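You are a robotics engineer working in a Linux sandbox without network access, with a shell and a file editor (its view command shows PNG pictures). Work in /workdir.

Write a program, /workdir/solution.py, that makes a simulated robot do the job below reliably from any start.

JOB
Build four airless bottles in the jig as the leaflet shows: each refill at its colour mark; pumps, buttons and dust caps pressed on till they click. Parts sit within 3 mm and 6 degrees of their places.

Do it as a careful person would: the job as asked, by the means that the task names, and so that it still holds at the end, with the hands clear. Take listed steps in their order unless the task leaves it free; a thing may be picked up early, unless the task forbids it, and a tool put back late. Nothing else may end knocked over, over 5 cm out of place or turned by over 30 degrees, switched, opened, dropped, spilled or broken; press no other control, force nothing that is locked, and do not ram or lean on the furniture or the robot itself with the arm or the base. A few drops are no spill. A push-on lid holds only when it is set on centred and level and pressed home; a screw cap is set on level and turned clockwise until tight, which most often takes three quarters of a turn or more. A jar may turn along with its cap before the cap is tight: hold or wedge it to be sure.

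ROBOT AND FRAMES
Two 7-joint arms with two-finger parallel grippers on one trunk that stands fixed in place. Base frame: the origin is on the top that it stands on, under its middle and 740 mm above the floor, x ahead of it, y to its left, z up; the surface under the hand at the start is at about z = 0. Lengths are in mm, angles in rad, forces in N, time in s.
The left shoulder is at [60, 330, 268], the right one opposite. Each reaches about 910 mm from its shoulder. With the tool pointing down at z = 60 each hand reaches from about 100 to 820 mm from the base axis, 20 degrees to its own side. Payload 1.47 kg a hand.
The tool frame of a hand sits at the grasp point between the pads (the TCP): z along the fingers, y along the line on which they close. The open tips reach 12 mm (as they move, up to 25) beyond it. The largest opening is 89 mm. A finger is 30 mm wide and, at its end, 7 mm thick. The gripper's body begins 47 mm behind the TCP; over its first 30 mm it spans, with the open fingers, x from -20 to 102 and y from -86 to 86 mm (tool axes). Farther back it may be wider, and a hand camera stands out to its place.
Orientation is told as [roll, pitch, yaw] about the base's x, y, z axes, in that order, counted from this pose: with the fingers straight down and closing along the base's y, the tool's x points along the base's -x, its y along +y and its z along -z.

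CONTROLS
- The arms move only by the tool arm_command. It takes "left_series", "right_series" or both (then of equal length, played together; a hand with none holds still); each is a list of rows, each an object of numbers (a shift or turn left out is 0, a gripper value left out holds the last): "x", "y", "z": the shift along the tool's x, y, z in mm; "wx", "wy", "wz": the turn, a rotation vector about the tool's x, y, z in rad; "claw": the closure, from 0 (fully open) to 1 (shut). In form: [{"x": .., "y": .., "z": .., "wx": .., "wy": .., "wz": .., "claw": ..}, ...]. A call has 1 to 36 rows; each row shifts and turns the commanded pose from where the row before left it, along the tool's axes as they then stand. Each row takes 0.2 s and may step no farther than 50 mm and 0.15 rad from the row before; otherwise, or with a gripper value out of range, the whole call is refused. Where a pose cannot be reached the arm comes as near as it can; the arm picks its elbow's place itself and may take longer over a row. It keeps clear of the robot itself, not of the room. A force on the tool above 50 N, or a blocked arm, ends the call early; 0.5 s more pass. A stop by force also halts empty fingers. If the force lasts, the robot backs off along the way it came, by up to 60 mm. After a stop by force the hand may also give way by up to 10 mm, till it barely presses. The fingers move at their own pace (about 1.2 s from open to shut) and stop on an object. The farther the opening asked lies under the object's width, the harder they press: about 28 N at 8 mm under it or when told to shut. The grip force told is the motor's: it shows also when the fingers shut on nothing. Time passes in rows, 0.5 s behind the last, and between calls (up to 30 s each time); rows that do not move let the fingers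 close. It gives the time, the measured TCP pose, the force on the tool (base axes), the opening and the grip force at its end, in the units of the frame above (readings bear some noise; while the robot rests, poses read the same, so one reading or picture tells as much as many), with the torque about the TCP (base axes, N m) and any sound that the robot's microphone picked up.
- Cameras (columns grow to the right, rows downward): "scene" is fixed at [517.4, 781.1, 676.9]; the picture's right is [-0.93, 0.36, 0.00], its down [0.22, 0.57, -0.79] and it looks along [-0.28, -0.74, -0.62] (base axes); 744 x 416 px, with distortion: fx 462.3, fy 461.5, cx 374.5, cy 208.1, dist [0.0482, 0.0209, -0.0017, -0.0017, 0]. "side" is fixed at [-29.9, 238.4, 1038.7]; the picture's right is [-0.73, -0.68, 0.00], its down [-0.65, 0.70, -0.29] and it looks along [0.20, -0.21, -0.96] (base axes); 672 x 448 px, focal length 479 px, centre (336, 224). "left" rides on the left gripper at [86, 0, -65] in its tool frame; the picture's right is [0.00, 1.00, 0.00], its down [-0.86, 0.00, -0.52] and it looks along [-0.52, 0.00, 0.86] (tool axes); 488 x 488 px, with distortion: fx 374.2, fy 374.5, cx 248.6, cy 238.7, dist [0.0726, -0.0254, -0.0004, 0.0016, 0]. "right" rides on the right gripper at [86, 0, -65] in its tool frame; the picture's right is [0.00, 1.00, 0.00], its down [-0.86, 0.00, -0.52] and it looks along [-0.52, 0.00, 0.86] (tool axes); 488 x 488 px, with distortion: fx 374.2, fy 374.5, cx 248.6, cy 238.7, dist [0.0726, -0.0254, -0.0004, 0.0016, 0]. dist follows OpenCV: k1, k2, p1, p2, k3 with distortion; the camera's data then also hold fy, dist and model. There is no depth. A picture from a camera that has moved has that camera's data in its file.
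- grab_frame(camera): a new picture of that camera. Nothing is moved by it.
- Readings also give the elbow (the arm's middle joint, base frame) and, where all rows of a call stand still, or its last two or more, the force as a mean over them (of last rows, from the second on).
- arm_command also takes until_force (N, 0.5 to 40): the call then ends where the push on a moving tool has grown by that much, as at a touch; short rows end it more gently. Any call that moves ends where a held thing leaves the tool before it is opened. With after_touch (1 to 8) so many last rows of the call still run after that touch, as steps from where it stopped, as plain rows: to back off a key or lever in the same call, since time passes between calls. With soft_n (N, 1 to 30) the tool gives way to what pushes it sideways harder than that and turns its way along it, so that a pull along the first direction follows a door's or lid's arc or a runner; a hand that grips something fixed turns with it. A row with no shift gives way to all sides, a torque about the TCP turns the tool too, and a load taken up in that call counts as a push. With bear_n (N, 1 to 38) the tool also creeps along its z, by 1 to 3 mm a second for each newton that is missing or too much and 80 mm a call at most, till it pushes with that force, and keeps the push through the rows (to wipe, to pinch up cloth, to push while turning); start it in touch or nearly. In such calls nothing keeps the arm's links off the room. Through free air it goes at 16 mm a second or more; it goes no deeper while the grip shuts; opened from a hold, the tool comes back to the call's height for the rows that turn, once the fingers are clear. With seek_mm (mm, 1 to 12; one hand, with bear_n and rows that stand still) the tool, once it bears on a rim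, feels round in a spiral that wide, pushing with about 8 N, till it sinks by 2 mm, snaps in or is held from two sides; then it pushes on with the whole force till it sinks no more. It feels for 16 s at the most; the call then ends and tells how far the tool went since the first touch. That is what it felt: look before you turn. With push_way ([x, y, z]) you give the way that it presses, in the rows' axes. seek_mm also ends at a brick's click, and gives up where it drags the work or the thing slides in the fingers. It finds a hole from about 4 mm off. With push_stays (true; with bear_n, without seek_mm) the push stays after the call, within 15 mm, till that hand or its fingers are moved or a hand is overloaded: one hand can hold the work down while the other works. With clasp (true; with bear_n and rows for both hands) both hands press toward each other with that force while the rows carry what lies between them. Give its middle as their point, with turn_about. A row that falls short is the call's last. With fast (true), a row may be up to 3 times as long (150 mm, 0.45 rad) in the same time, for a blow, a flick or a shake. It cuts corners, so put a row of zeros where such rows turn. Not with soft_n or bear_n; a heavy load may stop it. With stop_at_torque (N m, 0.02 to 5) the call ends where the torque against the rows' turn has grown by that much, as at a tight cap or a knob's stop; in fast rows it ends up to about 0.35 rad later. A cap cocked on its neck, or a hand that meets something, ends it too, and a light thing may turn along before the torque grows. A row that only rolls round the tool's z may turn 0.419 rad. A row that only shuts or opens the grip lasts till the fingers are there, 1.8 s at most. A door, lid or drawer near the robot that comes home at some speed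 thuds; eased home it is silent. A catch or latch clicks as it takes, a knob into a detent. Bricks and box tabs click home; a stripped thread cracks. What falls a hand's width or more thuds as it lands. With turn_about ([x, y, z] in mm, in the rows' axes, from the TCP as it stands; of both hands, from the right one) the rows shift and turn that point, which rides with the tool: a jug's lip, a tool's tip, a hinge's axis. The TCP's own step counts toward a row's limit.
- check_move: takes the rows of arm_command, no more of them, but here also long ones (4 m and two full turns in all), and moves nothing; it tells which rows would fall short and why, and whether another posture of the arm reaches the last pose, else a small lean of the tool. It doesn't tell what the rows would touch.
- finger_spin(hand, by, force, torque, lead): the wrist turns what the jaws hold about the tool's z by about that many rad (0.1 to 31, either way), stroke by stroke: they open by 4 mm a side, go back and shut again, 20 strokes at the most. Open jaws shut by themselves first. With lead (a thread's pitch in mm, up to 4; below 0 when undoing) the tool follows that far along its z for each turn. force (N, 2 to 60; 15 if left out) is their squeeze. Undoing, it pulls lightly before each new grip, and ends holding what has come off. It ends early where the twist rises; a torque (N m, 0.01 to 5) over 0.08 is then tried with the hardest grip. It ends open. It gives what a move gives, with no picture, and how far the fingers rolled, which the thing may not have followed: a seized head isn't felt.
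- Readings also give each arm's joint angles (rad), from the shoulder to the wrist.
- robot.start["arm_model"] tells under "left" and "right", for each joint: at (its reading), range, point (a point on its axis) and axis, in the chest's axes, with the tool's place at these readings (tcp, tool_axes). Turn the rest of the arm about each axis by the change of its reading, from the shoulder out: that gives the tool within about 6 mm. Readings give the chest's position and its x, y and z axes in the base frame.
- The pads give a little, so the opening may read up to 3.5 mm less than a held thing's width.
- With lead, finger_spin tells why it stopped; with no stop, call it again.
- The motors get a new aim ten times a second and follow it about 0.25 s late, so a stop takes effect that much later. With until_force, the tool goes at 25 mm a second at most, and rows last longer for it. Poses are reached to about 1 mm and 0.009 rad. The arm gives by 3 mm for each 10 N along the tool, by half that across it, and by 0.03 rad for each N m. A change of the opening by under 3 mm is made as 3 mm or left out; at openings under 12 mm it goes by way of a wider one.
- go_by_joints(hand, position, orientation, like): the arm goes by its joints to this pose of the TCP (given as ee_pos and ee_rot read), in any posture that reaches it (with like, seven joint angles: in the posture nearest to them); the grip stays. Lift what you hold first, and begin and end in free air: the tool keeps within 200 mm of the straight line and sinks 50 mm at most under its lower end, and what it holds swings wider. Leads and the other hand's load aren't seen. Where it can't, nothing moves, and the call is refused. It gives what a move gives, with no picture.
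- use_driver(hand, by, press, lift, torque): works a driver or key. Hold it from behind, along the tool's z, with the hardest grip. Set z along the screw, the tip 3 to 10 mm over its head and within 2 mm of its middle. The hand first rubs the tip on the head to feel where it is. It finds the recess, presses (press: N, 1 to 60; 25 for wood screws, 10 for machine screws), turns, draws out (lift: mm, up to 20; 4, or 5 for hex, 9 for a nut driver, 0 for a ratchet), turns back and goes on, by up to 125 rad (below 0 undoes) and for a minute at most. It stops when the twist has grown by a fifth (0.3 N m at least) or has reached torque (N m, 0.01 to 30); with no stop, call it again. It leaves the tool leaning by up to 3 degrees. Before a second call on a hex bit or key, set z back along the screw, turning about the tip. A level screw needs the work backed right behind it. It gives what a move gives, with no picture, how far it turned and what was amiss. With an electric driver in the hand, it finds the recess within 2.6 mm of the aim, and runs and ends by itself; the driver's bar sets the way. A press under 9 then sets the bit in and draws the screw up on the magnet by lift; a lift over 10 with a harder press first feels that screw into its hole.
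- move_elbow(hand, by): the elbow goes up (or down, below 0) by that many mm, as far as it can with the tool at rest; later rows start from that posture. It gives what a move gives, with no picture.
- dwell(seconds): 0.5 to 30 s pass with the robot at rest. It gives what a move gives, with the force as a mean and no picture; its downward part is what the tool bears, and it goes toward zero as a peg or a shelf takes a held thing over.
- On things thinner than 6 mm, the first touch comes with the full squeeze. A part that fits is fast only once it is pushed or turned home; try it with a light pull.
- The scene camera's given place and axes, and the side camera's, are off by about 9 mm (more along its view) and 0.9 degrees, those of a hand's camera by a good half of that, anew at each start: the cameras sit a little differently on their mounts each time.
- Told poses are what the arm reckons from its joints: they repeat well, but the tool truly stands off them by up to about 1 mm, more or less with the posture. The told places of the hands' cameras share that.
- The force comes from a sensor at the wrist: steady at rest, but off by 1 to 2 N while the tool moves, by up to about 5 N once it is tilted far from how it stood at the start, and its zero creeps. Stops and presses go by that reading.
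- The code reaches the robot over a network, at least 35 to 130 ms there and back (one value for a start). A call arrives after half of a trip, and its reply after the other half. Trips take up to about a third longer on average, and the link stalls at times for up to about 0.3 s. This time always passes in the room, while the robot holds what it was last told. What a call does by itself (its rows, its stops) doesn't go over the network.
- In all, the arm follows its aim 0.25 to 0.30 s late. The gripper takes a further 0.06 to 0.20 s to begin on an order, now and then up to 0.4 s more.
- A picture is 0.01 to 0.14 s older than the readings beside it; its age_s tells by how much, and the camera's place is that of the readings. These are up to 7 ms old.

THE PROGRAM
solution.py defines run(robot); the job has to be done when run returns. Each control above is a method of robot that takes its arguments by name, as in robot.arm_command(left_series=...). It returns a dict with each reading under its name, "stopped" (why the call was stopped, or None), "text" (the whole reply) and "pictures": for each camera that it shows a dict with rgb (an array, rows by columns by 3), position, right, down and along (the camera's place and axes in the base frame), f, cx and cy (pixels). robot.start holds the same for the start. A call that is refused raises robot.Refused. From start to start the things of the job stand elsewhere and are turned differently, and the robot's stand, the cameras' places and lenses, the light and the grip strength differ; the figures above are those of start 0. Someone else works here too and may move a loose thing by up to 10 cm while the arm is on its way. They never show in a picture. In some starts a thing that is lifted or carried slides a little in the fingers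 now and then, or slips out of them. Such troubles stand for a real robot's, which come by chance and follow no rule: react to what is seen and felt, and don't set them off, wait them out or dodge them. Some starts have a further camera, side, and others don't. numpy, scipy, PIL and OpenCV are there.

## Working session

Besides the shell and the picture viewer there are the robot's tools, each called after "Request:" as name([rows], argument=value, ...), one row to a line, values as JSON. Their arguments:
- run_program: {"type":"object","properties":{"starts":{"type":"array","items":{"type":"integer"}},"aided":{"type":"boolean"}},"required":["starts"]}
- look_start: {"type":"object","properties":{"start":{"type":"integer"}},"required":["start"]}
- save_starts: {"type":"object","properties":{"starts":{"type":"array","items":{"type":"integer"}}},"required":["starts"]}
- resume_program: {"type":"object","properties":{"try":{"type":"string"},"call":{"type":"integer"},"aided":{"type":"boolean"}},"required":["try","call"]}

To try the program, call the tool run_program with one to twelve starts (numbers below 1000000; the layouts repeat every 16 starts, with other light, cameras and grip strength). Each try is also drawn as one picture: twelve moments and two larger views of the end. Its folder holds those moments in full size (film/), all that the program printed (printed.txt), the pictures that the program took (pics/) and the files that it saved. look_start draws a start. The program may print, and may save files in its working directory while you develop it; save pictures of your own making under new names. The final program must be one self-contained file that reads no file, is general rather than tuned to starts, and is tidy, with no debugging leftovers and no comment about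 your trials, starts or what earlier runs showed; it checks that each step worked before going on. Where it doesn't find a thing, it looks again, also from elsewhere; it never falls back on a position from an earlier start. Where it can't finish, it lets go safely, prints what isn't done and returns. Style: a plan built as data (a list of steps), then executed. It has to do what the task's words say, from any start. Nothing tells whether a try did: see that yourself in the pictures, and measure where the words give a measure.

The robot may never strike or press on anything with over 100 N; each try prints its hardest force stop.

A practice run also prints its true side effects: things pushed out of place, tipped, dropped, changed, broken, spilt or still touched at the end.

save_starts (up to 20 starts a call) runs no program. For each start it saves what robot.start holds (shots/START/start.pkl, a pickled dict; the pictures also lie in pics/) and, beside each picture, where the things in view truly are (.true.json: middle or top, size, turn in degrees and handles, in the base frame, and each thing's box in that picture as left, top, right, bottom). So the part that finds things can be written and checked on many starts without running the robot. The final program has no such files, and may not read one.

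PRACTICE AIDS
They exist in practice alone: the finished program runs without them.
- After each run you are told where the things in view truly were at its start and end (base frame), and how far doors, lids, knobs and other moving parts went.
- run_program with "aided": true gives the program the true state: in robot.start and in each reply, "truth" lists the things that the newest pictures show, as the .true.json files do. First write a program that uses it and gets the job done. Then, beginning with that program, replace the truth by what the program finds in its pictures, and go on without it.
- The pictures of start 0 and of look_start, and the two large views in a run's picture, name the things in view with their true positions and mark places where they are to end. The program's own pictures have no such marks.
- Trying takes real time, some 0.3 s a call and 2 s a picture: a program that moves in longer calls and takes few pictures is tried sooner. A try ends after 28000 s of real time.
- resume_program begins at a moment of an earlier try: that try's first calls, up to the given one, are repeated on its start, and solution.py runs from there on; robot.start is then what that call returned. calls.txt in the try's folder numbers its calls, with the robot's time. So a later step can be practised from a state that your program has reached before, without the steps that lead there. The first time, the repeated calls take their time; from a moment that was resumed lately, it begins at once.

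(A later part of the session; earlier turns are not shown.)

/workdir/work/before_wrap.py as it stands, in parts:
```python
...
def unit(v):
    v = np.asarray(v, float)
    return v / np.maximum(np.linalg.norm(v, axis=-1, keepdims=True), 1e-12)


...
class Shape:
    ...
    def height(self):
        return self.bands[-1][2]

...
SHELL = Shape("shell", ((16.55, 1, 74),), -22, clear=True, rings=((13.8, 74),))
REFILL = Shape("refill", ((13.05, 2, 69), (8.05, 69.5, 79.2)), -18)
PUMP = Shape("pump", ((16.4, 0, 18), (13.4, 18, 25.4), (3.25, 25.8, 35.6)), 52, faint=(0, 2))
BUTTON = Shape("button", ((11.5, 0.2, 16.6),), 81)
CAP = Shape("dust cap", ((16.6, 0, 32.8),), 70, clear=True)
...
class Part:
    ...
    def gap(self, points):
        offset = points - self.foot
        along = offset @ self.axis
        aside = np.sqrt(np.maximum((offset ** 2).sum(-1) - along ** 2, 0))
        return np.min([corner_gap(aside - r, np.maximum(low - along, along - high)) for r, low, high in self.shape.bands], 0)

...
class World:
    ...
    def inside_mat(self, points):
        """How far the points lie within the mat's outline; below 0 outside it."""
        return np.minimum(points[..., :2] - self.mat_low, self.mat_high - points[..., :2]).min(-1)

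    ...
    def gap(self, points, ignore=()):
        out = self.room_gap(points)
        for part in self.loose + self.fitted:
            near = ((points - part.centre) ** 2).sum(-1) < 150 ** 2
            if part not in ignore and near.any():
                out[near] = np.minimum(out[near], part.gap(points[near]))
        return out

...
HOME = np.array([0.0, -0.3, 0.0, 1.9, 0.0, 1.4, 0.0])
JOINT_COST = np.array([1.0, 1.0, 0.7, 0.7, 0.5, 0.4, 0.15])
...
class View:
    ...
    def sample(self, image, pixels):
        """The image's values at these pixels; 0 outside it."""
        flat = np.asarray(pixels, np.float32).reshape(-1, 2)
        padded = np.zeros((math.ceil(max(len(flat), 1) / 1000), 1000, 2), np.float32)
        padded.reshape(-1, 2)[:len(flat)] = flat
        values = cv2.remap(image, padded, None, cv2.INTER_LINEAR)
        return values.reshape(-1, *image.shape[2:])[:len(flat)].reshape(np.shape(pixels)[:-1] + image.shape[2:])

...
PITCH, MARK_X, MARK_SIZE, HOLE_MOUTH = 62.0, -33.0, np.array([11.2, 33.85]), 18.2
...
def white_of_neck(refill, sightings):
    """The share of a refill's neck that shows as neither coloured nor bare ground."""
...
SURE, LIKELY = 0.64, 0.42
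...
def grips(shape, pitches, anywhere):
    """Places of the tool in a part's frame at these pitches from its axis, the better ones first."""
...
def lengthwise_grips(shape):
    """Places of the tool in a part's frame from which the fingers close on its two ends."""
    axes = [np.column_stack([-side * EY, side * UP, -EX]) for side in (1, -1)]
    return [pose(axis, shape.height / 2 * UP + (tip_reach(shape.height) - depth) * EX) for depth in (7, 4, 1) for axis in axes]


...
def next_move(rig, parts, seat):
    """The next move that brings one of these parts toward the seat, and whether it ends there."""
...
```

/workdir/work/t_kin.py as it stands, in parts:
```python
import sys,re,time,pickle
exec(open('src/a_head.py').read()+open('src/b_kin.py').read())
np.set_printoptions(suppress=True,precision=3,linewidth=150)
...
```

```bash
cd /workdir && cat > work/wrap.py <<'EOF'
import glob, io, re, tokenize, textwrap
LIM = 130
def process(path):
    src = open(path).read(); lines = src.split('\n')
    toks = list(tokenize.generate_tokens(io.StringIO(src).readline))
    stack, cands, manual = [], {}, []
    prev = None
    for t in toks:
        row, col = t.start
        if prev is not None and prev.end[0] == row and stack and t.type != tokenize.COMMENT and col > prev.end[1]:
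            rank = (0 if t.string == 'for' else 1 if prev.string == ',' else 1.5 if t.string in ('if', 'and', 'or', 'else') else 2 if t.string in ('+', '-', '&', '|') else 3 if t.string in ('@', '*', '/') else None)
            if rank is not None: cands.setdefault(row, []).append((len(stack), rank, col, stack[-1]))
        if t.type == tokenize.OP and t.string in '([{': stack.append(col + 1)
        if t.type == tokenize.OP and t.string in ')]}': stack.pop()
        prev = t
    for i, l in enumerate(lines):
        if len(l) <= LIM: continue
        ok = [(d, r, abs(c - (len(l) - c + ind)), c, ind) for d, r, c, ind in cands.get(i + 1, []) if c <= LIM - 3 and len(l) - c + ind <= LIM - 3 and c - ind > 15]
        if not ok or '#' in l: print('MANUAL', path, i + 1, l); continue
        d, r, _, c, ind = min(ok)
        lines[i] = l[:c].rstrip() + '\n' + ' ' * ind + l[c:]
        print(lines[i])
    open(path, 'w').write('\n'.join(lines))
for p in sorted(glob.glob('src/*.py')): process(p)
EOF
python3 work/wrap.py
```

```text
JOINT_POINTS = np.array([[0, 0, 268], [0, 0, 268], [0, 0, 561], [52.5, 0, 561],
                         [-25, 0, 903.5], [-25, 0, 903.5], [-101, 0, 1000.5]])
    side += [(0, half + 11, tip - 44, 12),
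             (0, (half + 11 + knuckle_y) / 2, (tip - 44 + knuckle_z) / 2, 12), (0, knuckle_y, knuckle_z, 13)]
    arm = np.stack([line_now, aside_now, np.cross(line_now, aside_now)],
                   2) @ np.stack([line, unit(aside), np.cross(line, unit(aside))], 1)
                corner_gap(np.hypot(x, y) - 50, z - 130), np.hypot(x + 20 + 0.2 * z, y) - 45,
                box_gap(points, np.eye(4), (0, -28, 80), (78, 28, 125)),
        return np.vstack([np.column_stack([own[0], own_radii])[links < 6],
                          np.column_stack([theirs[0], their_radii]), TRUNK_BALLS])
MANUAL src/d_arm.py 102         """For each posture, the room left over to the things, to the robot itself, to the space over it and to a floor at that height."""
        theirs, their_radii, _ = self.other.balls(self.other.posture if self.other.rest is None else self.other.rest,
                                                  self.other.load())
        for a, a_radii, b, b_radii in ((centres[:, outer], radii[outer], centres[:, inner], radii[inner]),
                                       (centres[:, moving], radii[moving], theirs, their_radii)):
            return all((self.clearance(way[i::4], load, floor=CRUISE - 18) > needed[i::4]).all()
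                       for i in (2, 0, 1, 3) if i < len(way))
MANUAL src/d_arm.py 163                 aim = middle + self.random.uniform() * (HOME - middle) * (JOINT_COST > 0.2) + min(0.15 + i / 80, 1) * self.random.normal(size=7)
        targets = [target for target in targets if self.world.room_for(target, load) > 12
                   and (place(target, load[:, :3])[:, 2] - load[:, 3]).min() > CRUISE]
    return np.dstack([cv2.GaussianBlur(image @ np.full(3, 1 / 3, np.float32), (0, 0), 0.7),
                      cv2.GaussianBlur(image[..., [1, 1]] - image[..., [0, 2]], (0, 0), 1.1)])
        bent = np.stack([x * gain + 2 * p1 * x * y + p2 * (r2 + 2 * x * x),
                         y * gain + p1 * (r2 + 2 * y * y) + 2 * p2 * x * y], -1)
        for side, (width, thick, low,
                   high) in itertools.product((-1, 1), ((15.5, 7, 39, 0), (15.5, 14, 39, 11), (9, 22, 60, 33))):
        slope = np.linalg.norm(profile[:, 2:] - profile[:, :-2], axis=-1) / np.maximum(self.sample(self.level, pixels),
                                                                                       8)[:, None]
        for contour in cv2.findContours(view.clear * is_coloured(view.tones, colour),
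                                        cv2.RETR_EXTERNAL, cv2.CHAIN_APPROX_NONE)[0]:
                if (abs(np.sort(size) + pixel - MARK_SIZE) < 1.5 * pixel
                    + np.array([1.6, 3])).all() and cv2.contourArea(flat) > 0.78 * size[0] * size[1]:
    values = fit_edges([view for view, _, _ in pairs], outline, np.zeros(len(spread)),
                       spread, (2, 1.2, 0.9, 0.9, 0.9), camera, values)
    values = max((fit_edges(views, outline, guess, (8, 15, 2), (8, 5, 3, 2)) for guess in guesses),
                 key=lambda v: edge_match(views, outline, v))
        rows += [(radius, low + (k + 0.5) * (high - low) / count, side, weight)
                 for k in range(count) for side in (-np.inf, np.inf)]
    return np.array([world.inside_mat(top) > 3,
                     (np.maximum(world.inside_mat(top), world.inside_mat(foot)) < -4) & (world.wall_gap(foot) > 12)])
        rims = np.concatenate([circle(part.at(h), part.axis, r + 3, 16)[0]
                               for r, low, high in part.shape.bands for h in (low - 2, high + 2)])
        marked, known = sum((sighting.at(sighting.unexplained, points) for sighting in sightings),
                            np.zeros((2, *cells.shape[:2])))
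MANUAL src/g_find.py 116     """Directions in which such a part could lie, or lean on the mat's edge; for a plain cylinder, one of each two opposite ones."""
            sloped = [unit(way - UP * (way @ outward) * MAT_TOP / (0.7 * shape.height))
                      for way in level if abs(way @ outward) > 0.4]
        field = view.sample(cv2.GaussianBlur(view.edge_field, (0, 0), blur) * (blur / 0.9) ** 0.5,
                            pixels[:, None] + shifts[:, :, None])
        agreement, total = agreement + np.einsum("asmk,amk->as", field,
                                                 doubled * weights[..., None]), total + weights.sum(1)[:, None]
    axes = np.array([turn(yaw * UP) @ part.axis
                     for yaw in ((0,) if abs(part.axis[2]) > 0.995 else (0, -0.045, 0.045, -0.09, 0.09))])
    spread = (5, 5, 0, 0, 0, 0) if abs(part.axis[2]) > 0.995 else (5, 5, 0.1, 0, 0,
                                                                   15) if abs(part.axis[2]) < 0.04 else (5, 5, 0.7, 6, 6, 10)
    points = np.array([part.at(h) + radius * turn(a * part.axis) @ toward
                       for h in np.linspace(low, high, 6) for a in (-0.5, 0, 0.5)])
        part.score *= np.interp(shares[colour], (0.2, 0.6), (0.3, 1)) * np.interp(white_of_neck(part, sightings),
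                                                                                  (0.15, 0.55), (0.7, 1))
MANUAL src/g_find.py 251     """For each end of a clear part, how far the view suggests that it is open: through an open end one looks through one wall less."""
    inner = np.concatenate([circle(part.at(h), part.axis, r, r + 2)[0]
                            for h in np.linspace(0, part.shape.height, 9) for r in (3, 7, 10)])
    off = np.array([np.linalg.norm(view.eye - end + way * ((end - view.eye) @ part.axis / (way @ part.axis + 1e-9))[:, None],
                                   axis=1)
MANUAL src/g_find.py 283     """A plain cylinder with its lower end told from its upper one. In doubt it stands upright, or has toppled away from the mat."""
    outward = (world.inside_mat(part.centre - part.axis)
               - world.inside_mat(part.centre + part.axis)) / 2 * (world.inside_mat(part.centre) < 0)
    noted = [part for part in world.loose if part not in others
             and np.linalg.norm(lump - part.centre * [1, 1, 0], axis=1).min() < 6]
        guesses = [guess for shape in shapes
                   for guess in search_at_rest(shape, spots, np.array(axes_of(shape, middle, world)), views, world, spacing)]
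        found += [appraise(refit_at_rest(part, views, others), sightings)
                  for score, part in guesses[:5] if score > 0.6 * guesses[0][0] > 0]
    fits = [refit(seat.carried(pose(origin=rise * UP)), views, (1.5, 1.5, 1.5, 2 + rise, 2 + rise, 0),
                  (2.5, 1.5, 1, 1), world.fitted) for rise in (0, 3, 6, 9, 13)]
JIG_VIEWS = ((0, 0.1, 270), (1.0, 0.5, 200), (2.1, -0.1, 230), (3.1, 0.3, 320),
             (-2.1, 0.1, 190), (-1.0, -0.1, 300), (-1.6, 0.5, 260))
MANUAL src/h_look.py 7 SURVEYS = (((0, 160, 320), (40, 200, 360, 520, 680, 840)),      # where to look, from the mat's corner: as a rule, and farther afield
    views += [view for y in (-70, 70)
              for view in look(arms_near(rig, place(world.jig, (0, y, 0)))[0], place(world.jig, (0, y, 0)), 280)]
MANUAL src/i_grip.py 13     """How a part gets to a goal: the tool's place in the part's frame, the way up from there, and the postures above both ends."""
    for pitch, overlap, height in itertools.product(np.arange(-2.7, 2.8, 0.2), (9, 6, 3.5),
                                                    np.linspace(2, top - 2, 2 + int(top // 10))):
    rims = np.vstack([circle(part.at(height), part.axis, radius, 12)[0]
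                      for radius, low, high in part.shape.bands for height in (low, (low + high) / 2, high)])
MANUAL src/i_grip.py 74     """The best few of these tool poses that the arm can come to in a straight line, each as (index, cost, shift, posture at its start)."""
MANUAL src/i_grip.py 87     """The best move to one of the goals with the first of these grips that allows one, or None. The grips that fail are struck off."""
MANUAL src/i_grip.py 98     """The best move with this grip, from any side of the part, that leaves it at a goal with one of these twists about its axis; or None."""
                moves.append((pick_cost + drop_cost + change_of_arms,
                              Move(arm, part, goals[j // len(twists)], opening, at_pick, lift, above_pick, above_goal)))
    return [part_at(part.shape, middle + (resting_height(part.shape, middle, axis[None, None], world).item() + drop) * UP,
                    axis) for middle, axis in middles]
            or plan_move(rig, part, resting_places(rig.world, part, safe_tilt, 2),
                         grips(part.shape, safe_tilt + np.array([0.8, 0.95, 0.6]), True)))
        choices = grips(part.shape, (1.57, 1.25, 1.9, 2.2, 2.45, 0.9, 1.75, 2.05, -1.25, -1.9, -2.3, -0.9),
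                        True) + lengthwise_grips(part.shape)
    crowding = [other for other in rig.world.loose if other not in parts
                and min(np.linalg.norm(other.centre - part.centre) for part in parts) < 85]
MANUAL src/j_skill.py 8 ENTRY = {SHELL: 22, REFILL: 70, PUMP: 10, BUTTON: 7, CAP: 28}       # how far above its seat a part first meets what it goes into or over
MANUAL src/j_skill.py 10 NEARLY_HOME = {SHELL: 5.0, REFILL: 5.0, PUMP: 6.0, BUTTON: 3.5, CAP: 4.3}       # a part that stops nearer to its aim has not caught on an edge
SIDE_STEPS = [radius * turn(a * UP) @ EX for radius, count in ((0, 1), (0.9, 6), (1.8, 10), (2.8, 12), (0, 1))
              for a in np.arange(count) * 2.4]
        return joined([own_edges(view, values),
                       (points + values[6:], tangents, weights * ~held(values).carried(view.tool).hides(points, view.eye))])
    still, *slid = (fit_edges([view], outline, np.r_[slide * down, np.zeros(6)],
                              (*play, 0.3, 3, 0.3, 1.3, 1.3, 0.3), (2.5, 1.5, 1, 0.7, 0.5))
        return joined([visible_edges(part, view, outline_plan(part.shape, 2.5), [p for p in world.fitted if p is not part])
                       for part in below[-2:]])
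    points, tangents = joined([circle(seat.at(-seat.shape.seat), UP, HOLE_MOUTH, 40),
                               (place(world.jig, JIG_EDGES[0]), JIG_EDGES[1] @ world.jig[:3, :3].T)])
MANUAL src/j_skill.py 191         if seen.shape is part.shape and seen.shape.plain and abs(seen.axis[2]) < 0.3 and seen.axis @ part.axis < -0.8 and seen.gap(part.centre) < 10:
MANUAL src/j_skill.py 208     """Feel for the part on this seat with the fingertips and press on it; tells whether it has clicked, or sits just as low as it should."""
        seated = part.upright and any(np.linalg.norm(part.foot - seat_of(arm.world, part.shape, hole).foot) < 4
                                      for hole in range(len(SLOTS)))
    return next_move(rig, sorted(parts, key=lambda part: (part.score < SURE, not part.upright,
                                                          np.linalg.norm(part.centre - seat.centre))), seat)
MANUAL src/k_plan.py 23     """In place of a button's last move, one that leaves its nozzle toward the mark, as in the leaflet; else one to a more open spot."""
```

```bash
cd /workdir && cat > work/wrap2.py <<'EOF'
import re
def sub(path, old, new):
    s = open('src/' + path).read()
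    pat = r'\s+'.join(map(re.escape, old.split()))
    m = re.findall(pat, s)
    assert len(m) == 1, (path, old, len(m))
    open('src/' + path, 'w').write(re.sub(pat, lambda _: new, s))
sub('b_kin.py', "arm = np.stack([line_now, aside_now, np.cross(line_now, aside_now)], 2) @ np.stack([line, unit(aside), np.cross(line, unit(aside))], 1)",
    "arm = (np.stack([line_now, aside_now, np.cross(line_now, aside_now)], 2)\n           @ np.stack([line, unit(aside), np.cross(line, unit(aside))], 1))")
sub('d_arm.py', '"""For each posture, the room left over to the things, to the robot itself, to the space over it and to a floor at that height."""',
    '"""For each posture, the room left to the things, the robot itself, the space over it and a floor at that height."""')
sub('d_arm.py', "aim = middle + self.random.uniform() * (HOME - middle) * (JOINT_COST > 0.2) + min(0.15 + i / 80, 1) * self.random.normal(size=7)",
    "aim = (middle + self.random.uniform() * (HOME - middle) * (JOINT_COST > 0.2)\n                       + min(0.15 + i / 80, 1) * self.random.normal(size=7))")
sub('e_view.py', "for side, (width, thick, low, high) in itertools.product((-1, 1), ((15.5, 7, 39, 0), (15.5, 14, 39, 11), (9, 22, 60, 33))):",
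    "for side, (width, thick, low, high) in itertools.product(\n                (-1, 1), ((15.5, 7, 39, 0), (15.5, 14, 39, 11), (9, 22, 60, 33))):")
sub('e_view.py', "slope = np.linalg.norm(profile[:, 2:] - profile[:, :-2], axis=-1) / np.maximum(self.sample(self.level, pixels), 8)[:, None]",
    "slope = (np.linalg.norm(profile[:, 2:] - profile[:, :-2], axis=-1)\n                 / np.maximum(self.sample(self.level, pixels), 8)[:, None])")
sub('f_room.py', "if (abs(np.sort(size) + pixel - MARK_SIZE) < 1.5 * pixel + np.array([1.6, 3])).all() and cv2.contourArea(flat) > 0.78 * size[0] * size[1]:",
    "if ((abs(np.sort(size) + pixel - MARK_SIZE) < 1.5 * pixel + np.array([1.6, 3])).all()\n                        and cv2.contourArea(flat) > 0.78 * size[0] * size[1]):")
sub('g_find.py', '"""Directions in which such a part could lie, or lean on the mat\'s edge; for a plain cylinder, one of each two opposite ones."""',
    '"""Directions in which such a part could lie, or lean on the mat\'s edge; for a plain cylinder, one of each opposite pair."""')
sub('g_find.py', 'agreement, total = agreement + np.einsum("asmk,amk->as", field, doubled * weights[..., None]), total + weights.sum(1)[:, None]',
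    'agreement = agreement + np.einsum("asmk,amk->as", field, doubled * weights[..., None])\n        total = total + weights.sum(1)[:, None]')
sub('g_find.py', "spread = (5, 5, 0, 0, 0, 0) if abs(part.axis[2]) > 0.995 else (5, 5, 0.1, 0, 0, 15) if abs(part.axis[2]) < 0.04 else (5, 5, 0.7, 6, 6, 10)",
    "spread = ((5, 5, 0, 0, 0, 0) if abs(part.axis[2]) > 0.995\n              else (5, 5, 0.1, 0, 0, 15) if abs(part.axis[2]) < 0.04 else (5, 5, 0.7, 6, 6, 10))")
sub('g_find.py', "part.score *= np.interp(shares[colour], (0.2, 0.6), (0.3, 1)) * np.interp(white_of_neck(part, sightings), (0.15, 0.55), (0.7, 1))",
    "part.score *= (np.interp(shares[colour], (0.2, 0.6), (0.3, 1))\n                       * np.interp(white_of_neck(part, sightings), (0.15, 0.55), (0.7, 1)))")
sub('g_find.py', '"""For each end of a clear part, how far the view suggests that it is open: through an open end one looks through one wall less."""',
    '"""For each end of a clear part, how far the view suggests that it is open: there one looks through one wall less."""')
sub('g_find.py', '"""A plain cylinder with its lower end told from its upper one. In doubt it stands upright, or has toppled away from the mat."""',
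    '"""A plain cylinder with its two ends told apart. In doubt it stands upright, or has toppled away from the mat."""')
sub('g_find.py', "outward = (world.inside_mat(part.centre - part.axis) - world.inside_mat(part.centre + part.axis)) / 2 * (world.inside_mat(part.centre) < 0)",
    "outward = ((world.inside_mat(part.centre - part.axis) - world.inside_mat(part.centre + part.axis)) / 2\n               * (world.inside_mat(part.centre) < 0))")
sub('h_look.py', "SURVEYS = (((0, 160, 320), (40, 200, 360, 520, 680, 840)), # where to look, from the mat's corner: as a rule, and farther afield",
    "# Where to look, from the mat's corner: as a rule, and farther afield.\nSURVEYS = (((0, 160, 320), (40, 200, 360, 520, 680, 840)),")
sub('i_grip.py', '"""How a part gets to a goal: the tool\'s place in the part\'s frame, the way up from there, and the postures above both ends."""',
    '"""How a part gets to a goal: the tool in the part\'s frame, the way up from there, and the postures above both ends."""')
sub('i_grip.py', '"""The best few of these tool poses that the arm can come to in a straight line, each as (index, cost, shift, posture at its start)."""',
    '"""The best few of these tool poses that can be come to in a straight line, as (index, cost, shift, posture to begin in)."""')
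sub('i_grip.py', '"""The best move to one of the goals with the first of these grips that allows one, or None. The grips that fail are struck off."""',
    '"""The best move to one of the goals with the first of these grips that allows one, or None. Failed grips are struck off."""')
sub('i_grip.py', '"""The best move with this grip, from any side of the part, that leaves it at a goal with one of these twists about its axis; or None."""',
    '"""The best move with this grip, from any side of the part, to a goal with one of these twists about its axis; or None."""')
sub('i_grip.py', "choices = grips(part.shape, (1.57, 1.25, 1.9, 2.2, 2.45, 0.9, 1.75, 2.05, -1.25, -1.9, -2.3, -0.9), True) + lengthwise_grips(part.shape)",
    "choices = (grips(part.shape, (1.57, 1.25, 1.9, 2.2, 2.45, 0.9, 1.75, 2.05, -1.25, -1.9, -2.3, -0.9), True)\n                   + lengthwise_grips(part.shape))")
sub('j_skill.py', "ENTRY = {SHELL: 22, REFILL: 70, PUMP: 10, BUTTON: 7, CAP: 28} # how far above its seat a part first meets what it goes into or over",
    "# How far above its seat a part first meets what it goes into or over.\nENTRY = {SHELL: 22, REFILL: 70, PUMP: 10, BUTTON: 7, CAP: 28}")
sub('j_skill.py', "NEARLY_HOME = {SHELL: 5.0, REFILL: 5.0, PUMP: 6.0, BUTTON: 3.5, CAP: 4.3} # a part that stops nearer to its aim has not caught on an edge",
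    "# A part that stops nearer to its aim than this has not caught on an edge.\nNEARLY_HOME = {SHELL: 5.0, REFILL: 5.0, PUMP: 6.0, BUTTON: 3.5, CAP: 4.3}")
sub('j_skill.py', "if seen.shape is part.shape and seen.shape.plain and abs(seen.axis[2]) < 0.3 and seen.axis @ part.axis < -0.8 and seen.gap(part.centre) < 10:",
    "if (seen.shape is part.shape and seen.shape.plain and abs(seen.axis[2]) < 0.3\n                and seen.axis @ part.axis < -0.8 and seen.gap(part.centre) < 10):")
sub('j_skill.py', '"""Feel for the part on this seat with the fingertips and press on it; tells whether it has clicked, or sits just as low as it should."""',
    '"""Feel for the part on this seat with the fingertips and press on it; tells whether it clicks or sits as low as it should."""')
sub('k_plan.py', "return next_move(rig, sorted(parts, key=lambda part: (part.score < SURE, not part.upright, np.linalg.norm(part.centre - seat.centre))), seat)",
    "parts.sort(key=lambda part: (part.score < SURE, not part.upright, np.linalg.norm(part.centre - seat.centre)))\n    return next_move(rig, parts, seat)")
sub('k_plan.py', '"""In place of a button\'s last move, one that leaves its nozzle toward the mark, as in the leaflet; else one to a more open spot."""',
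    '"""In place of a button\'s last move, one that leaves its nozzle toward the mark as in the leaflet, or one to a freer spot."""')
EOF
python3 work/wrap2.py && bash mk.sh final && python3 work/lint.py && python3 - <<'EOF'
import ast, difflib
def norm(p):
    t = ast.parse(open(p).read())
    for n in ast.walk(t):
        if isinstance(n, (ast.FunctionDef, ast.ClassDef, ast.Module)) and ast.get_docstring(n) is not None: n.body = n.body[1:] or [ast.Pass()]
    return ast.unparse(t).split('\n')
print('\n'.join(l for l in difflib.unified_diff(norm('/workdir/work/before_wrap.py'), norm('/workdir/solution.py'), lineterm='', n=0)))
EOF
sed -n 1,20p src/j_skill.py; sed -n 1,12p src/h_look.py; awk 'length > 130 {print FILENAME":"FNR":"$0}' src/*.py
```

```text
unused top/def: [('run', 2113)]
unused in standing_axes 1147 ['spot', 'world']
unused in leaning_axes 1166 ['spot', 'world']
unused in outline 986 ['view']
unused in outline 1025 ['view']
attrs never read: []
lines 2120 max len 130 over 120: 76 over 130: 0
[(2109, 'print(f"{step.title}: {mishap}")'), (2118, 'print("Not done: " + "; ".join(step.title for step in plan[done:len(plan) - clear]))')]
--- 
+++ 
@@ -965 +965,2 @@
-        agreement, total = (agreement + np.einsum('asmk,amk->as', field, doubled * weights[..., None]), total + weights.sum(1)[:, None])
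+        agreement = agreement + np.einsum('asmk,amk->as', field, doubled * weights[..., None])
+        total = total + weights.sum(1)[:, None]
@@ -1608 +1609,2 @@
-    return next_move(rig, sorted(parts, key=lambda part: (part.score < SURE, not part.upright, np.linalg.norm(part.centre - seat.centre))), seat)
+    parts.sort(key=lambda part: (part.score < SURE, not part.upright, np.linalg.norm(part.centre - seat.centre)))
+    return next_move(rig, parts, seat)


# --------------------------------------------------------------------------------- handling a part

SQUEEZE = 9.0           # how far under a part's width the fingers are told to close
HOVER = 22.0            # the gap between a part and its bottle while both are measured
HARDEST_PUSH = 42.0
# How far above its seat a part first meets what it goes into or over.
ENTRY = {SHELL: 22, REFILL: 70, PUMP: 10, BUTTON: 7, CAP: 28}
CLICKS = (PUMP, BUTTON, CAP)
# A part that stops nearer to its aim than this has not caught on an edge.
NEARLY_HOME = {SHELL: 5.0, REFILL: 5.0, PUMP: 6.0, BUTTON: 3.5, CAP: 4.3}
SIDE_STEPS = [radius * turn(a * UP) @ EX for radius, count in ((0, 1), (0.9, 6), (1.8, 10), (2.8, 12), (0, 1))
              for a in np.arange(count) * 2.4]


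def seat_of(world, shape, hole):
    return Part(shape, place(world.jig, (0, SLOTS[hole], shape.seat)), UP, world.colours[hole] if shape is REFILL else None)




# ------------------------------------------------------------------------------------ looking round

STRAIGHT_DOWN = 0.54        # the tool's tilt at which its camera looks straight down
JIG_VIEWS = ((0, 0.1, 270), (1.0, 0.5, 200), (2.1, -0.1, 230), (3.1, 0.3, 320),
             (-2.1, 0.1, 190), (-1.0, -0.1, 300), (-1.6, 0.5, 260))
# Where to look, from the mat's corner: as a rule, and farther afield.
SURVEYS = (((0, 160, 320), (40, 200, 360, 520, 680, 840)),
           ((-90, 70, 230, 390), (-70, 80, 225, 370, 510, 655, 800, 950)))
```

```bash
cd /workdir && cp -r src snap/src_c8a && tail -5 solution.py
```

```text
    for done, step in enumerate(plan):
        if not carry_out(rig, step):
            clear = carry_out(rig, plan[-1])
            print("Not done: " + "; ".join(step.title for step in plan[done:len(plan) - clear]))
            return
```

Request:
run_program(starts=[208,209,210,211,212,213])

```text
start 208: the program ran to its end; ended at 1328 s after 948 calls; force stops 0; side effects: none; picture: runs/034_start208/film.png
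truly, at the start (base frame, mm): outer shell middle [168.0, 251.0, 37.0], turned 32.0 degrees; serum refill middle [355.0, 424.0, 50.0], turned 123.0 degrees; outer shell middle [484.0, 225.0, 47.0], turned 118.0 degrees; serum refill middle [138.0, 420.0, 13.0], turned -91.0 degrees; outer shell middle [457.0, 166.0, 47.0], turned 2.0 degrees; serum refill middle [445.0, 365.0, 50.0], turned -105.0 degrees; outer shell middle [361.0, 50.0, 47.0], turned -78.0 degrees; serum refill middle [301.0, 367.0, 50.0], turned -80.0 degrees; airless pump middle [175.0, -270.0, 23.0], turned -171.0 degrees; push button middle [196.0, 55.0, 19.0], turned -53.0 degrees; dust cap middle [212.0, 119.0, 27.0], turned 22.0 degrees; airless pump middle [480.0, -7.0, 28.0], turned 165.0 degrees; push button middle [327.0, -206.0, 19.0], turned -148.0 degrees; dust cap middle [395.0, -128.0, 27.0], turned 180.0 degrees; airless pump middle [426.0, 79.0, 28.0], turned -158.0 degrees; push button middle [335.0, -267.0, 19.0], turned 165.0 degrees
truly, at the end (base frame, mm): outer shell middle [290.0, 214.0, 53.0], turned 75.0 degrees; serum refill middle [291.0, 214.0, 60.0], turned 74.0 degrees; outer shell middle [290.0, 150.0, 53.0], turned 89.0 degrees; serum refill middle [291.0, 151.0, 60.0], turned -23.0 degrees; outer shell middle [290.0, 89.0, 53.0], turned -73.0 degrees; serum refill middle [290.0, 89.0, 60.0], turned -167.0 degrees; outer shell middle [290.0, 27.0, 53.0], turned -60.0 degrees; serum refill middle [290.0, 27.0, 60.0], turned -139.0 degrees; airless pump middle [290.0, 214.0, 108.0], turned 38.0 degrees; push button middle [290.0, 27.0, 128.0], turned -91.0 degrees; dust cap middle [290.0, 27.0, 125.0], turned -128.0 degrees; airless pump middle [290.0,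 150.0, 108.0], turned 164.0 degrees; push button middle [290.0, 150.0, 128.0], turned -90.0 degrees; dust cap middle [290.0, 89.0, 125.0], turned 165.0 degrees; airless pump middle [290.0, 89.0, 108.0], turned -158.0 degrees; push button middle [290.0, 214.0, 128.0], turned -90.0 degrees
fit the dust cap of bottle 4: the dust cap is not where it was seen

start 209: the program ran to its end; ended at 1352 s after 941 calls; force stops 0; side effects: none; picture: runs/034_start209/film.png
truly, at the start (base frame, mm): outer shell middle [164.0, 224.0, 37.0], turned 137.0 degrees; serum refill middle [382.0, 229.0, 50.0], turned 14.0 degrees; outer shell middle [370.0, -178.0, 47.0], turned -26.0 degrees; serum refill middle [238.0, 230.0, 50.0], turned 159.0 degrees; outer shell middle [390.0, -81.0, 47.0], turned -91.0 degrees; serum refill middle [431.0, 203.0, 50.0], turned -144.0 degrees; outer shell middle [414.0, 142.0, 47.0], turned -18.0 degrees; serum refill middle [330.0, 241.0, 50.0], turned -96.0 degrees; airless pump middle [206.0, -39.0, 28.0], turned -164.0 degrees; push button middle [207.0, -269.0, 19.0], turned 104.0 degrees; dust cap middle [196.0, -473.0, 27.0], turned -114.0 degrees; airless pump middle [391.0, 58.0, 28.0], turned 77.0 degrees; push button middle [371.0, -473.0, 19.0], turned -151.0 degrees; dust cap middle [492.0, -472.0, 27.0], turned 173.0 degrees; airless pump middle [428.0, -129.0, 28.0], turned 79.0 degrees; push button middle [495.0, -340.0, 19.0], turned 60.0 degrees
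truly, at the end (base frame, mm): outer shell middle [291.0, 14.0, 53.0], turned 122.0 degrees; serum refill middle [290.0, 14.0, 60.0], turned 12.0 degrees; outer shell middle [291.0, -172.0, 53.0], turned -57.0 degrees; serum refill middle [291.0, -48.0, 60.0], turned 128.0 degrees; outer shell middle [290.0, -110.0, 53.0], turned -151.0 degrees; serum refill middle [291.0, -110.0, 60.0], turned -127.0 degrees; outer shell middle [291.0, -48.0, 53.0], turned -63.0 degrees; serum refill middle [291.0, -172.0, 60.0], turned -117.0 degrees; airless pump middle [290.0, -110.0, 108.0], turned -178.0 degrees; push button middle [291.0, 14.0, 128.0], turned -88.0 degrees; dust cap middle [291.0, -48.0, 125.0], turned -114.0 degrees; airless pump middle [291.0, -48.0, 108.0], turned 33.0 degrees; push button middle [291.0, -48.0, 128.0], turned -90.0 degrees; dust cap middle [291.0, 14.0, 125.0], turned -112.0 degrees; airless pump middle [291.0, -172.0, 108.0], turned 65.0 degrees; push button middle [290.0, -110.0, 128.0], turned -90.0 degrees
fit the button of bottle 1: the right arm was stopped (right hand): the held thing left the tool; the commanded pose is now the measured one

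start 210: the program ran to its end; ended at 1070 s after 752 calls; force stops 0; side effects: none; picture: runs/034_start210/film.png
truly, at the start (base frame, mm): outer shell middle [255.0, 382.0, 47.0], turned -180.0 degrees; serum refill middle [346.0, 282.0, 50.0], turned 162.0 degrees; outer shell middle [324.0, 220.0, 47.0], turned -90.0 degrees; serum refill middle [163.0, 263.0, 40.0], turned 154.0 degrees; outer shell middle [444.0, 154.0, 47.0], turned 52.0 degrees; serum refill middle [434.0, 299.0, 50.0], turned 149.0 degrees; outer shell middle [372.0, 16.0, 47.0], turned -116.0 degrees; serum refill middle [317.0, 344.0, 50.0], turned -81.0 degrees; airless pump middle [172.0, -52.0, 23.0], turned 6.0 degrees; push button middle [207.0, -378.0, 19.0], turned -105.0 degrees; dust cap middle [189.0, -294.0, 27.0], turned -23.0 degrees; airless pump middle [485.0, 14.0, 28.0], turned 99.0 degrees; push button middle [324.0, -331.0, 19.0], turned -99.0 degrees; dust cap middle [433.0, -396.0, 27.0], turned 114.0 degrees; airless pump middle [452.0, -127.0, 28.0], turned 174.0 degrees; push button middle [375.0, -206.0, 19.0], turned -147.0 degrees
truly, at the end (base frame, mm): outer shell middle [291.0, 113.0, 53.0], turned -135.0 degrees; serum refill middle [291.0, 113.0, 60.0], turned 161.0 degrees; outer shell middle [290.0, 51.0, 53.0], turned -88.0 degrees; serum refill middle [290.0, 51.0, 60.0], turned -16.0 degrees; outer shell middle [290.0, -10.0, 53.0], turned 37.0 degrees; serum refill middle [290.0, -10.0, 60.0], turned 149.0 degrees; outer shell middle [290.0, -72.0, 53.0], turned -116.0 degrees; serum refill middle [291.0, -72.0, 60.0], turned -157.0 degrees; airless pump middle [291.0, 113.0, 108.0], turned -115.0 degrees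; push button middle [291.0, 113.0, 128.0], turned -91.0 degrees; dust cap middle [290.0, -10.0, 125.0], turned -38.0 degrees; airless pump middle [290.0, 51.0, 108.0], turned 83.0 degrees; push button middle [290.0, -10.0, 128.0], turned -90.0 degrees; dust cap middle [291.0, 113.0, 125.0], turned -171.0 degrees; airless pump middle [290.0, -72.0, 108.0], turned 158.0 degrees; push button middle [290.0, -72.0, 128.0], turned -90.0 degrees

start 211: the program ran to its end; ended at 1050 s after 728 calls; force stops 0; side effects: none; picture: runs/034_start211/film.png
truly, at the start (base frame, mm): outer shell middle [158.0, 268.0, 37.0], turned -130.0 degrees; serum refill middle [405.0, 374.0, 50.0], turned 26.0 degrees; outer shell middle [378.0, 186.0, 47.0], turned 174.0 degrees; serum refill middle [175.0, 407.0, 40.0], turned -157.0 degrees; outer shell middle [447.0, 127.0, 47.0], turned 80.0 degrees; serum refill middle [490.0, 371.0, 50.0], turned -73.0 degrees; outer shell middle [385.0, 270.0, 47.0], turned 45.0 degrees; serum refill middle [343.0, 392.0, 50.0], turned 13.0 degrees; airless pump middle [167.0, 104.0, 22.0], turned 139.0 degrees; push button middle [205.0, 25.0, 19.0], turned -67.0 degrees; dust cap middle [251.0, -272.0, 27.0], turned -115.0 degrees; airless pump middle [482.0, 9.0, 28.0], turned -127.0 degrees; push button middle [349.0, -130.0, 19.0], turned -159.0 degrees; dust cap middle [406.0, -264.0, 27.0], turned 81.0 degrees; airless pump middle [394.0, 14.0, 28.0], turned -105.0 degrees; push button middle [345.0, -205.0, 19.0], turned -4.0 degrees
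truly, at the end (base frame, mm): outer shell middle [291.0, 213.0, 53.0], turned -114.0 degrees; serum refill middle [291.0, 213.0, 60.0], turned -8.0 degrees; outer shell middle [291.0, 27.0, 53.0], turned -48.0 degrees; serum refill middle [291.0, 151.0, 60.0], turned -53.0 degrees; outer shell middle [290.0, 89.0, 53.0], turned 33.0 degrees; serum refill middle [291.0, 89.0, 60.0], turned -137.0 degrees; outer shell middle [291.0, 151.0, 53.0], turned 44.0 degrees; serum refill middle [291.0, 27.0, 60.0], turned -51.0 degrees; airless pump middle [291.0, 213.0, 108.0], turned 87.0 degrees; push button middle [291.0, 27.0, 128.0], turned -91.0 degrees; dust cap middle [290.0, 89.0, 125.0], turned -86.0 degrees; airless pump middle [291.0, 151.0, 108.0], turned -112.0 degrees; push button middle [290.0, 89.0, 128.0], turned -92.0 degrees; dust cap middle [291.0, 151.0, 125.0], turned 111.0 degrees; airless pump middle [290.0, 89.0, 108.0], turned -107.0 degrees; push button middle [291.0, 213.0, 128.0], turned -90.0 degrees

start 212: the program ran to its end; ended at 1070 s after 777 calls; force stops 0; side effects: none; picture: runs/034_start212/film.png
truly, at the start (base frame, mm): outer shell middle [207.0, 111.0, 47.0], turned 131.0 degrees; serum refill middle [406.0, 364.0, 50.0], turned -146.0 degrees; outer shell middle [431.0, 97.0, 47.0], turned -60.0 degrees; serum refill middle [229.0, 441.0, 50.0], turned -34.0 degrees; outer shell middle [385.0, 272.0, 47.0], turned 118.0 degrees; serum refill middle [497.0, 395.0, 50.0], turned 38.0 degrees; outer shell middle [271.0, 306.0, 47.0], turned 168.0 degrees; serum refill middle [343.0, 393.0, 50.0], turned 44.0 degrees; airless pump middle [207.0, -228.0, 28.0], turned 22.0 degrees; push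 button middle [208.0, -61.0, 19.0], turned -55.0 degrees; dust cap middle [217.0, -299.0, 27.0], turned 116.0 degrees; airless pump middle [453.0, 175.0, 28.0], turned -157.0 degrees; push button middle [363.0, -282.0, 19.0], turned -179.0 degrees; dust cap middle [364.0, -228.0, 27.0], turned 28.0 degrees; airless pump middle [380.0, 164.0, 28.0], turned 7.0 degrees; push button middle [284.0, -115.0, 19.0], turned -33.0 degrees
truly, at the end (base frame, mm): outer shell middle [290.0, 26.0, 53.0], turned 118.0 degrees; serum refill middle [290.0, 212.0, 60.0], turned -132.0 degrees; outer shell middle [290.0, 88.0, 53.0], turned -74.0 degrees; serum refill middle [290.0, 150.0, 60.0], turned -126.0 degrees; outer shell middle [290.0, 150.0, 53.0], turned 101.0 degrees; serum refill middle [290.0, 88.0, 60.0], turned -24.0 degrees; outer shell middle [290.0, 212.0, 53.0], turned -163.0 degrees; serum refill middle [290.0, 26.0, 60.0], turned -60.0 degrees; airless pump middle [290.0, 212.0, 108.0], turned 97.0 degrees; push button middle [290.0, 26.0, 128.0], turned -90.0 degrees; dust cap middle [290.0, 212.0, 125.0], turned -140.0 degrees; airless pump middle [290.0, 88.0, 108.0], turned 172.0 degrees; push button middle [290.0, 150.0, 128.0], turned -90.0 degrees; dust cap middle [290.0, 26.0, 125.0], turned 88.0 degrees; airless pump middle [290.0, 26.0, 108.0], turned -23.0 degrees; push button middle [290.0, 88.0, 128.0], turned -90.0 degrees

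start 213: the program ran to its end; ended at 1256 s after 904 calls; force stops 0; side effects: none; picture: runs/034_start213/film.png
truly, at the start (base frame, mm): outer shell middle [204.0, 471.0, 47.0], turned -65.0 degrees; serum refill middle [404.0, 360.0, 50.0], turned -79.0 degrees; outer shell middle [402.0, 107.0, 47.0], turned -91.0 degrees; serum refill middle [235.0, 363.0, 50.0], turned 87.0 degrees; outer shell middle [460.0, 118.0, 47.0], turned -112.0 degrees; serum refill middle [556.0, 358.0, 13.0], turned -92.0 degrees; outer shell middle [445.0, 26.0, 47.0], turned 171.0 degrees; serum refill middle [316.0, 406.0, 50.0], turned -169.0 degrees; airless pump middle [170.0, -203.0, 18.0], turned -72.0 degrees; push button middle [190.0, -52.0, 19.0], turned 60.0 degrees; dust cap middle [164.0, -127.0, 17.0], turned -90.0 degrees; airless pump middle [282.0, -63.0, 28.0], turned 33.0 degrees; push button middle [369.0, -200.0, 19.0], turned -178.0 degrees; dust cap middle [375.0, -153.0, 27.0], turned -165.0 degrees; airless pump middle [355.0, 200.0, 28.0], turned 95.0 degrees; push button middle [442.0, -154.0, 19.0], turned 37.0 degrees
truly, at the end (base frame, mm): outer shell middle [289.0, 213.0, 53.0], turned -92.0 degrees; serum refill middle [289.0, 213.0, 60.0], turned -95.0 degrees; outer shell middle [290.0, 27.0, 53.0], turned -77.0 degrees; serum refill middle [289.0, 151.0, 60.0], turned 75.0 degrees; outer shell middle [290.0, 151.0, 53.0], turned -112.0 degrees; serum refill middle [289.0, 90.0, 60.0], turned -20.0 degrees; outer shell middle [289.0, 90.0, 53.0], turned 158.0 degrees; serum refill middle [289.0, 28.0, 60.0], turned 100.0 degrees; airless pump middle [289.0, 213.0, 108.0], turned -11.0 degrees; push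 button middle [290.0, 27.0, 128.0], turned -87.0 degrees; dust cap middle [290.0, 151.0, 125.0], turned -145.0 degrees; airless pump middle [290.0, 27.0, 108.0], turned 18.0 degrees; push button middle [290.0, 151.0, 128.0], turned -89.0 degrees; dust cap middle [290.0, 27.0, 125.0], turned -165.0 degrees; airless pump middle [289.0, 90.0, 108.0], turned 52.0 degrees; push button middle [289.0, 90.0, 128.0], turned -87.0 degrees
```

```bash
cd /workdir; ls runs/034_start208 runs/034_start208/film; head -c 1500 runs/034_start208/calls.txt; for s in 208 209 210 211 212 213; do echo $s $(grep -c -i snap runs/034_start$s/calls.txt); done
```

```text
runs/034_start208:
calls.txt
film
film.png
pics
printed.txt
solution.py

runs/034_start208/film:
00_0s.png
01_35s.png
02_82s.png
03_148s.png
04_209s.png
05_323s.png
06_445s.png
07_693s.png
08_812s.png
09_955s.png
10_1175s.png
11_1328s.png
1 1.4 s go_by_joints
2 2.7 s go_by_joints
3 3.8 s go_by_joints
4 4.9 s go_by_joints
5 6.1 s go_by_joints
6 7.3 s go_by_joints
7 8.4 s go_by_joints
8 9.6 s go_by_joints
9 11.8 s go_by_joints
10 11.8 s grab_frame
11 14.3 s go_by_joints
12 14.4 s grab_frame
13 15.7 s go_by_joints
14 15.7 s grab_frame
15 17.8 s go_by_joints
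16 19.9 s go_by_joints
17 20.0 s grab_frame
18 21.4 s go_by_joints
19 21.5 s grab_frame
20 23.6 s go_by_joints
21 23.6 s grab_frame
22 25.4 s go_by_joints
23 25.4 s grab_frame
24 26.8 s go_by_joints
25 28.8 s go_by_joints
26 28.8 s grab_frame
27 30.8 s go_by_joints
28 30.9 s grab_frame
29 32.3 s go_by_joints
30 32.4 s grab_frame
31 34.7 s go_by_joints
32 34.7 s grab_frame
33 36.0 s go_by_joints
34 36.0 s grab_frame
35 38.2 s go_by_joints
36 38.2 s grab_frame
37 39.5 s go_by_joints
38 39.6 s grab_frame
39 41.2 s go_by_joints
40 41.2 s grab_frame
41 43.9 s go_by_joints
42 44.0 s grab_frame
43 46.8 s go_by_joints
44 46.8 s grab_frame
45 48.2 s go_by_joints
46 48.2 s grab_frame
47 50.5 s go_by_joints
48 50.5 s grab_frame
49 52.2 s go_by_joints
50 52.2 s grab_frame
51 54.9 s go_by_joints
52 57.5 s go_by_joints
53 60.1 s go_by_joints
54 61.9 s go_by_joints
55 63.0 s go_by_joints
56 64.8 s go_by_joints
57 65.9 s go_by_joints
58 66.0 s grab_frame
59 68.4 s go_by_joints
60 68.5 s grab_frame
61 71.0 s go_by_joints
62 73.4 s go_by_joints
63 75.8 s go_by_joints
64 75.9 s grab_frame
65 77.2 s go_by_joints
66 77.2 s grab_frame
67 79.5 s go_by_joints
68 79.5 s grab_frame
69 208 0
209 0
210 0
211 0
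212 0
213 0
```

View /workdir/runs/034_start209/film.png

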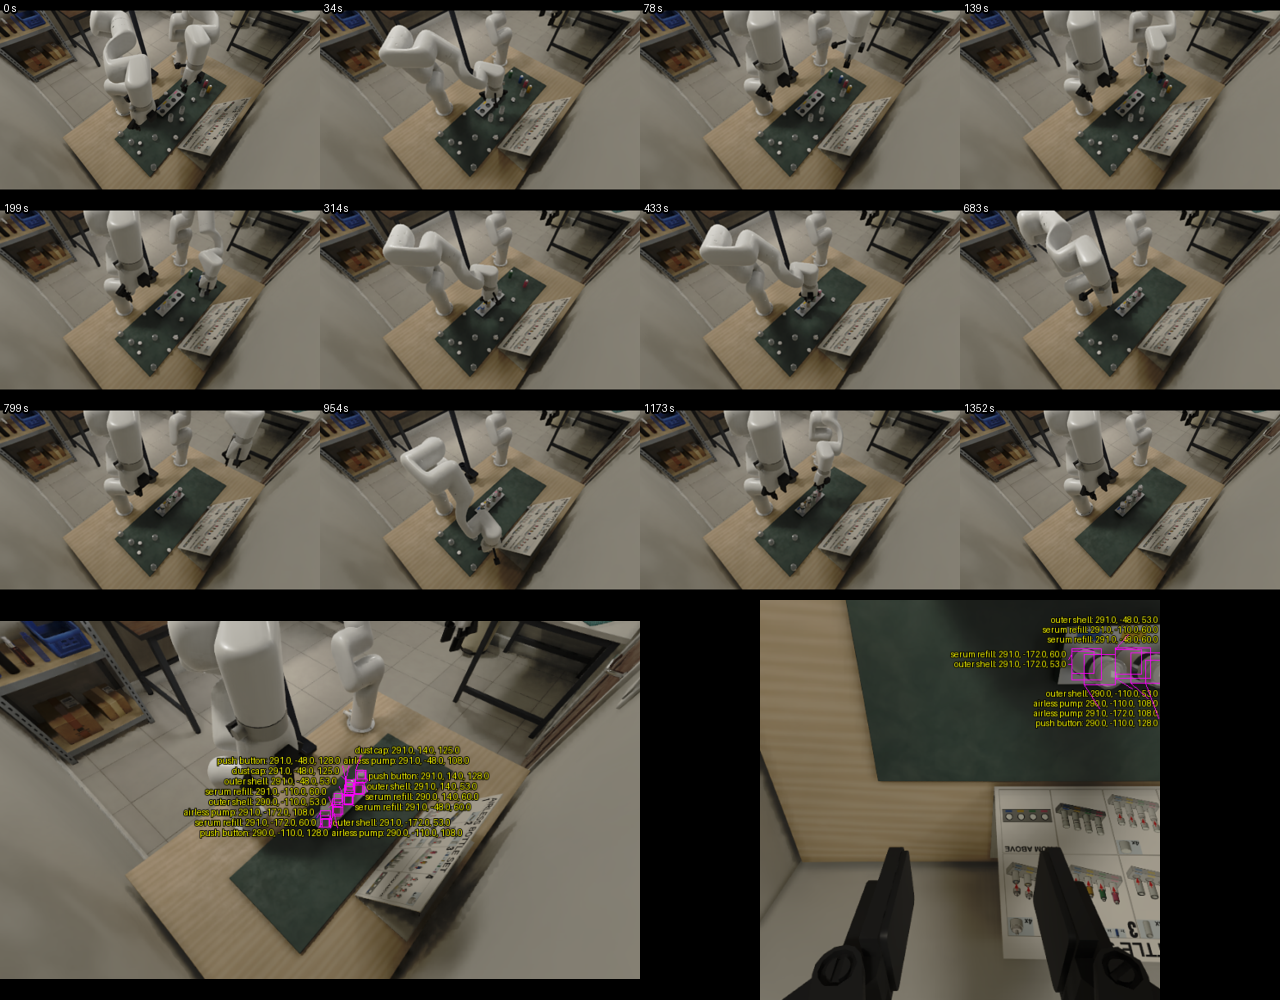

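```bash
cd /workdir && ls runs/034_start208/pics | tail -6; ls runs/034_start208/pics | wc -l; python3 - <<'EOF'
import cv2,glob
for s in (208,209):
    f=sorted(glob.glob(f'/workdir/runs/034_start{s}/film/*.png'))[-1]
    print(f, cv2.imread(f).shape)
EOF
ls runs/034_start208/pics | sed 's/.*_//' | sort | uniq -c; cat runs/034_start208/pics/$(ls runs/034_start208/pics | grep json | tail -1)
```

```text
978_right.json
978_right.png
980_right.json
980_right.png
989_right.json
989_right.png
380
/workdir/runs/034_start208/film/11_1328s.png (400, 640, 3)
/workdir/runs/034_start209/film/11_1352s.png (400, 640, 3)
    109 left.json
    109 left.png
     79 right.json
     79 right.png
      1 scene.json
      1 scene.png
      1 side.json
      1 side.png
{"position": [290.8, 300.3, 263.8], "right": [1.0, -0.0024, -0.0004], "down": [-0.0018, -0.8574, 0.5147], "along": [-0.0017, -0.5147, -0.8574], "f": 374.2, "cx": 248.6, "cy": 238.7, "fy": 374.5, "dist": [0.0726, -0.0254, -0.0004, 0.0016, 0], "model": "radial", "age_s": 0.094}
```

```bash
cd /workdir && cat > work/v_end.py <<'EOF'
import cv2, glob, json, sys, numpy as np
run = sys.argv[1]
rows = []
for d in sorted(glob.glob(f'/workdir/runs/{run}_start*')):
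    f = cv2.imread(sorted(glob.glob(d + '/film/*.png'))[-1])
    a = cv2.resize(f[60:340, 150:500], (500, 400), interpolation=cv2.INTER_CUBIC)
    a = np.clip(a.astype(np.float32) * 1.3, 0, 255).astype(np.uint8)
    pics = sorted(glob.glob(d + '/pics/*.png'), key=lambda p: int(p.split('/')[-1].split('_')[0]))
    b = cv2.resize(cv2.imread(pics[-1]), (400, 400))
    t = np.hstack([a, b]); cv2.putText(t, d.split('start')[-1], (5, 25), 0, 0.8, (0, 255, 255), 2)
    rows.append(t)
if len(rows) % 2: rows.append(rows[0] * 0)
cv2.imwrite('/workdir/work/m.png', np.vstack([np.hstack(rows[i:i + 2]) for i in range(0, len(rows), 2)]))
EOF
python3 work/v_end.py 034
```

```text
(no output)
```

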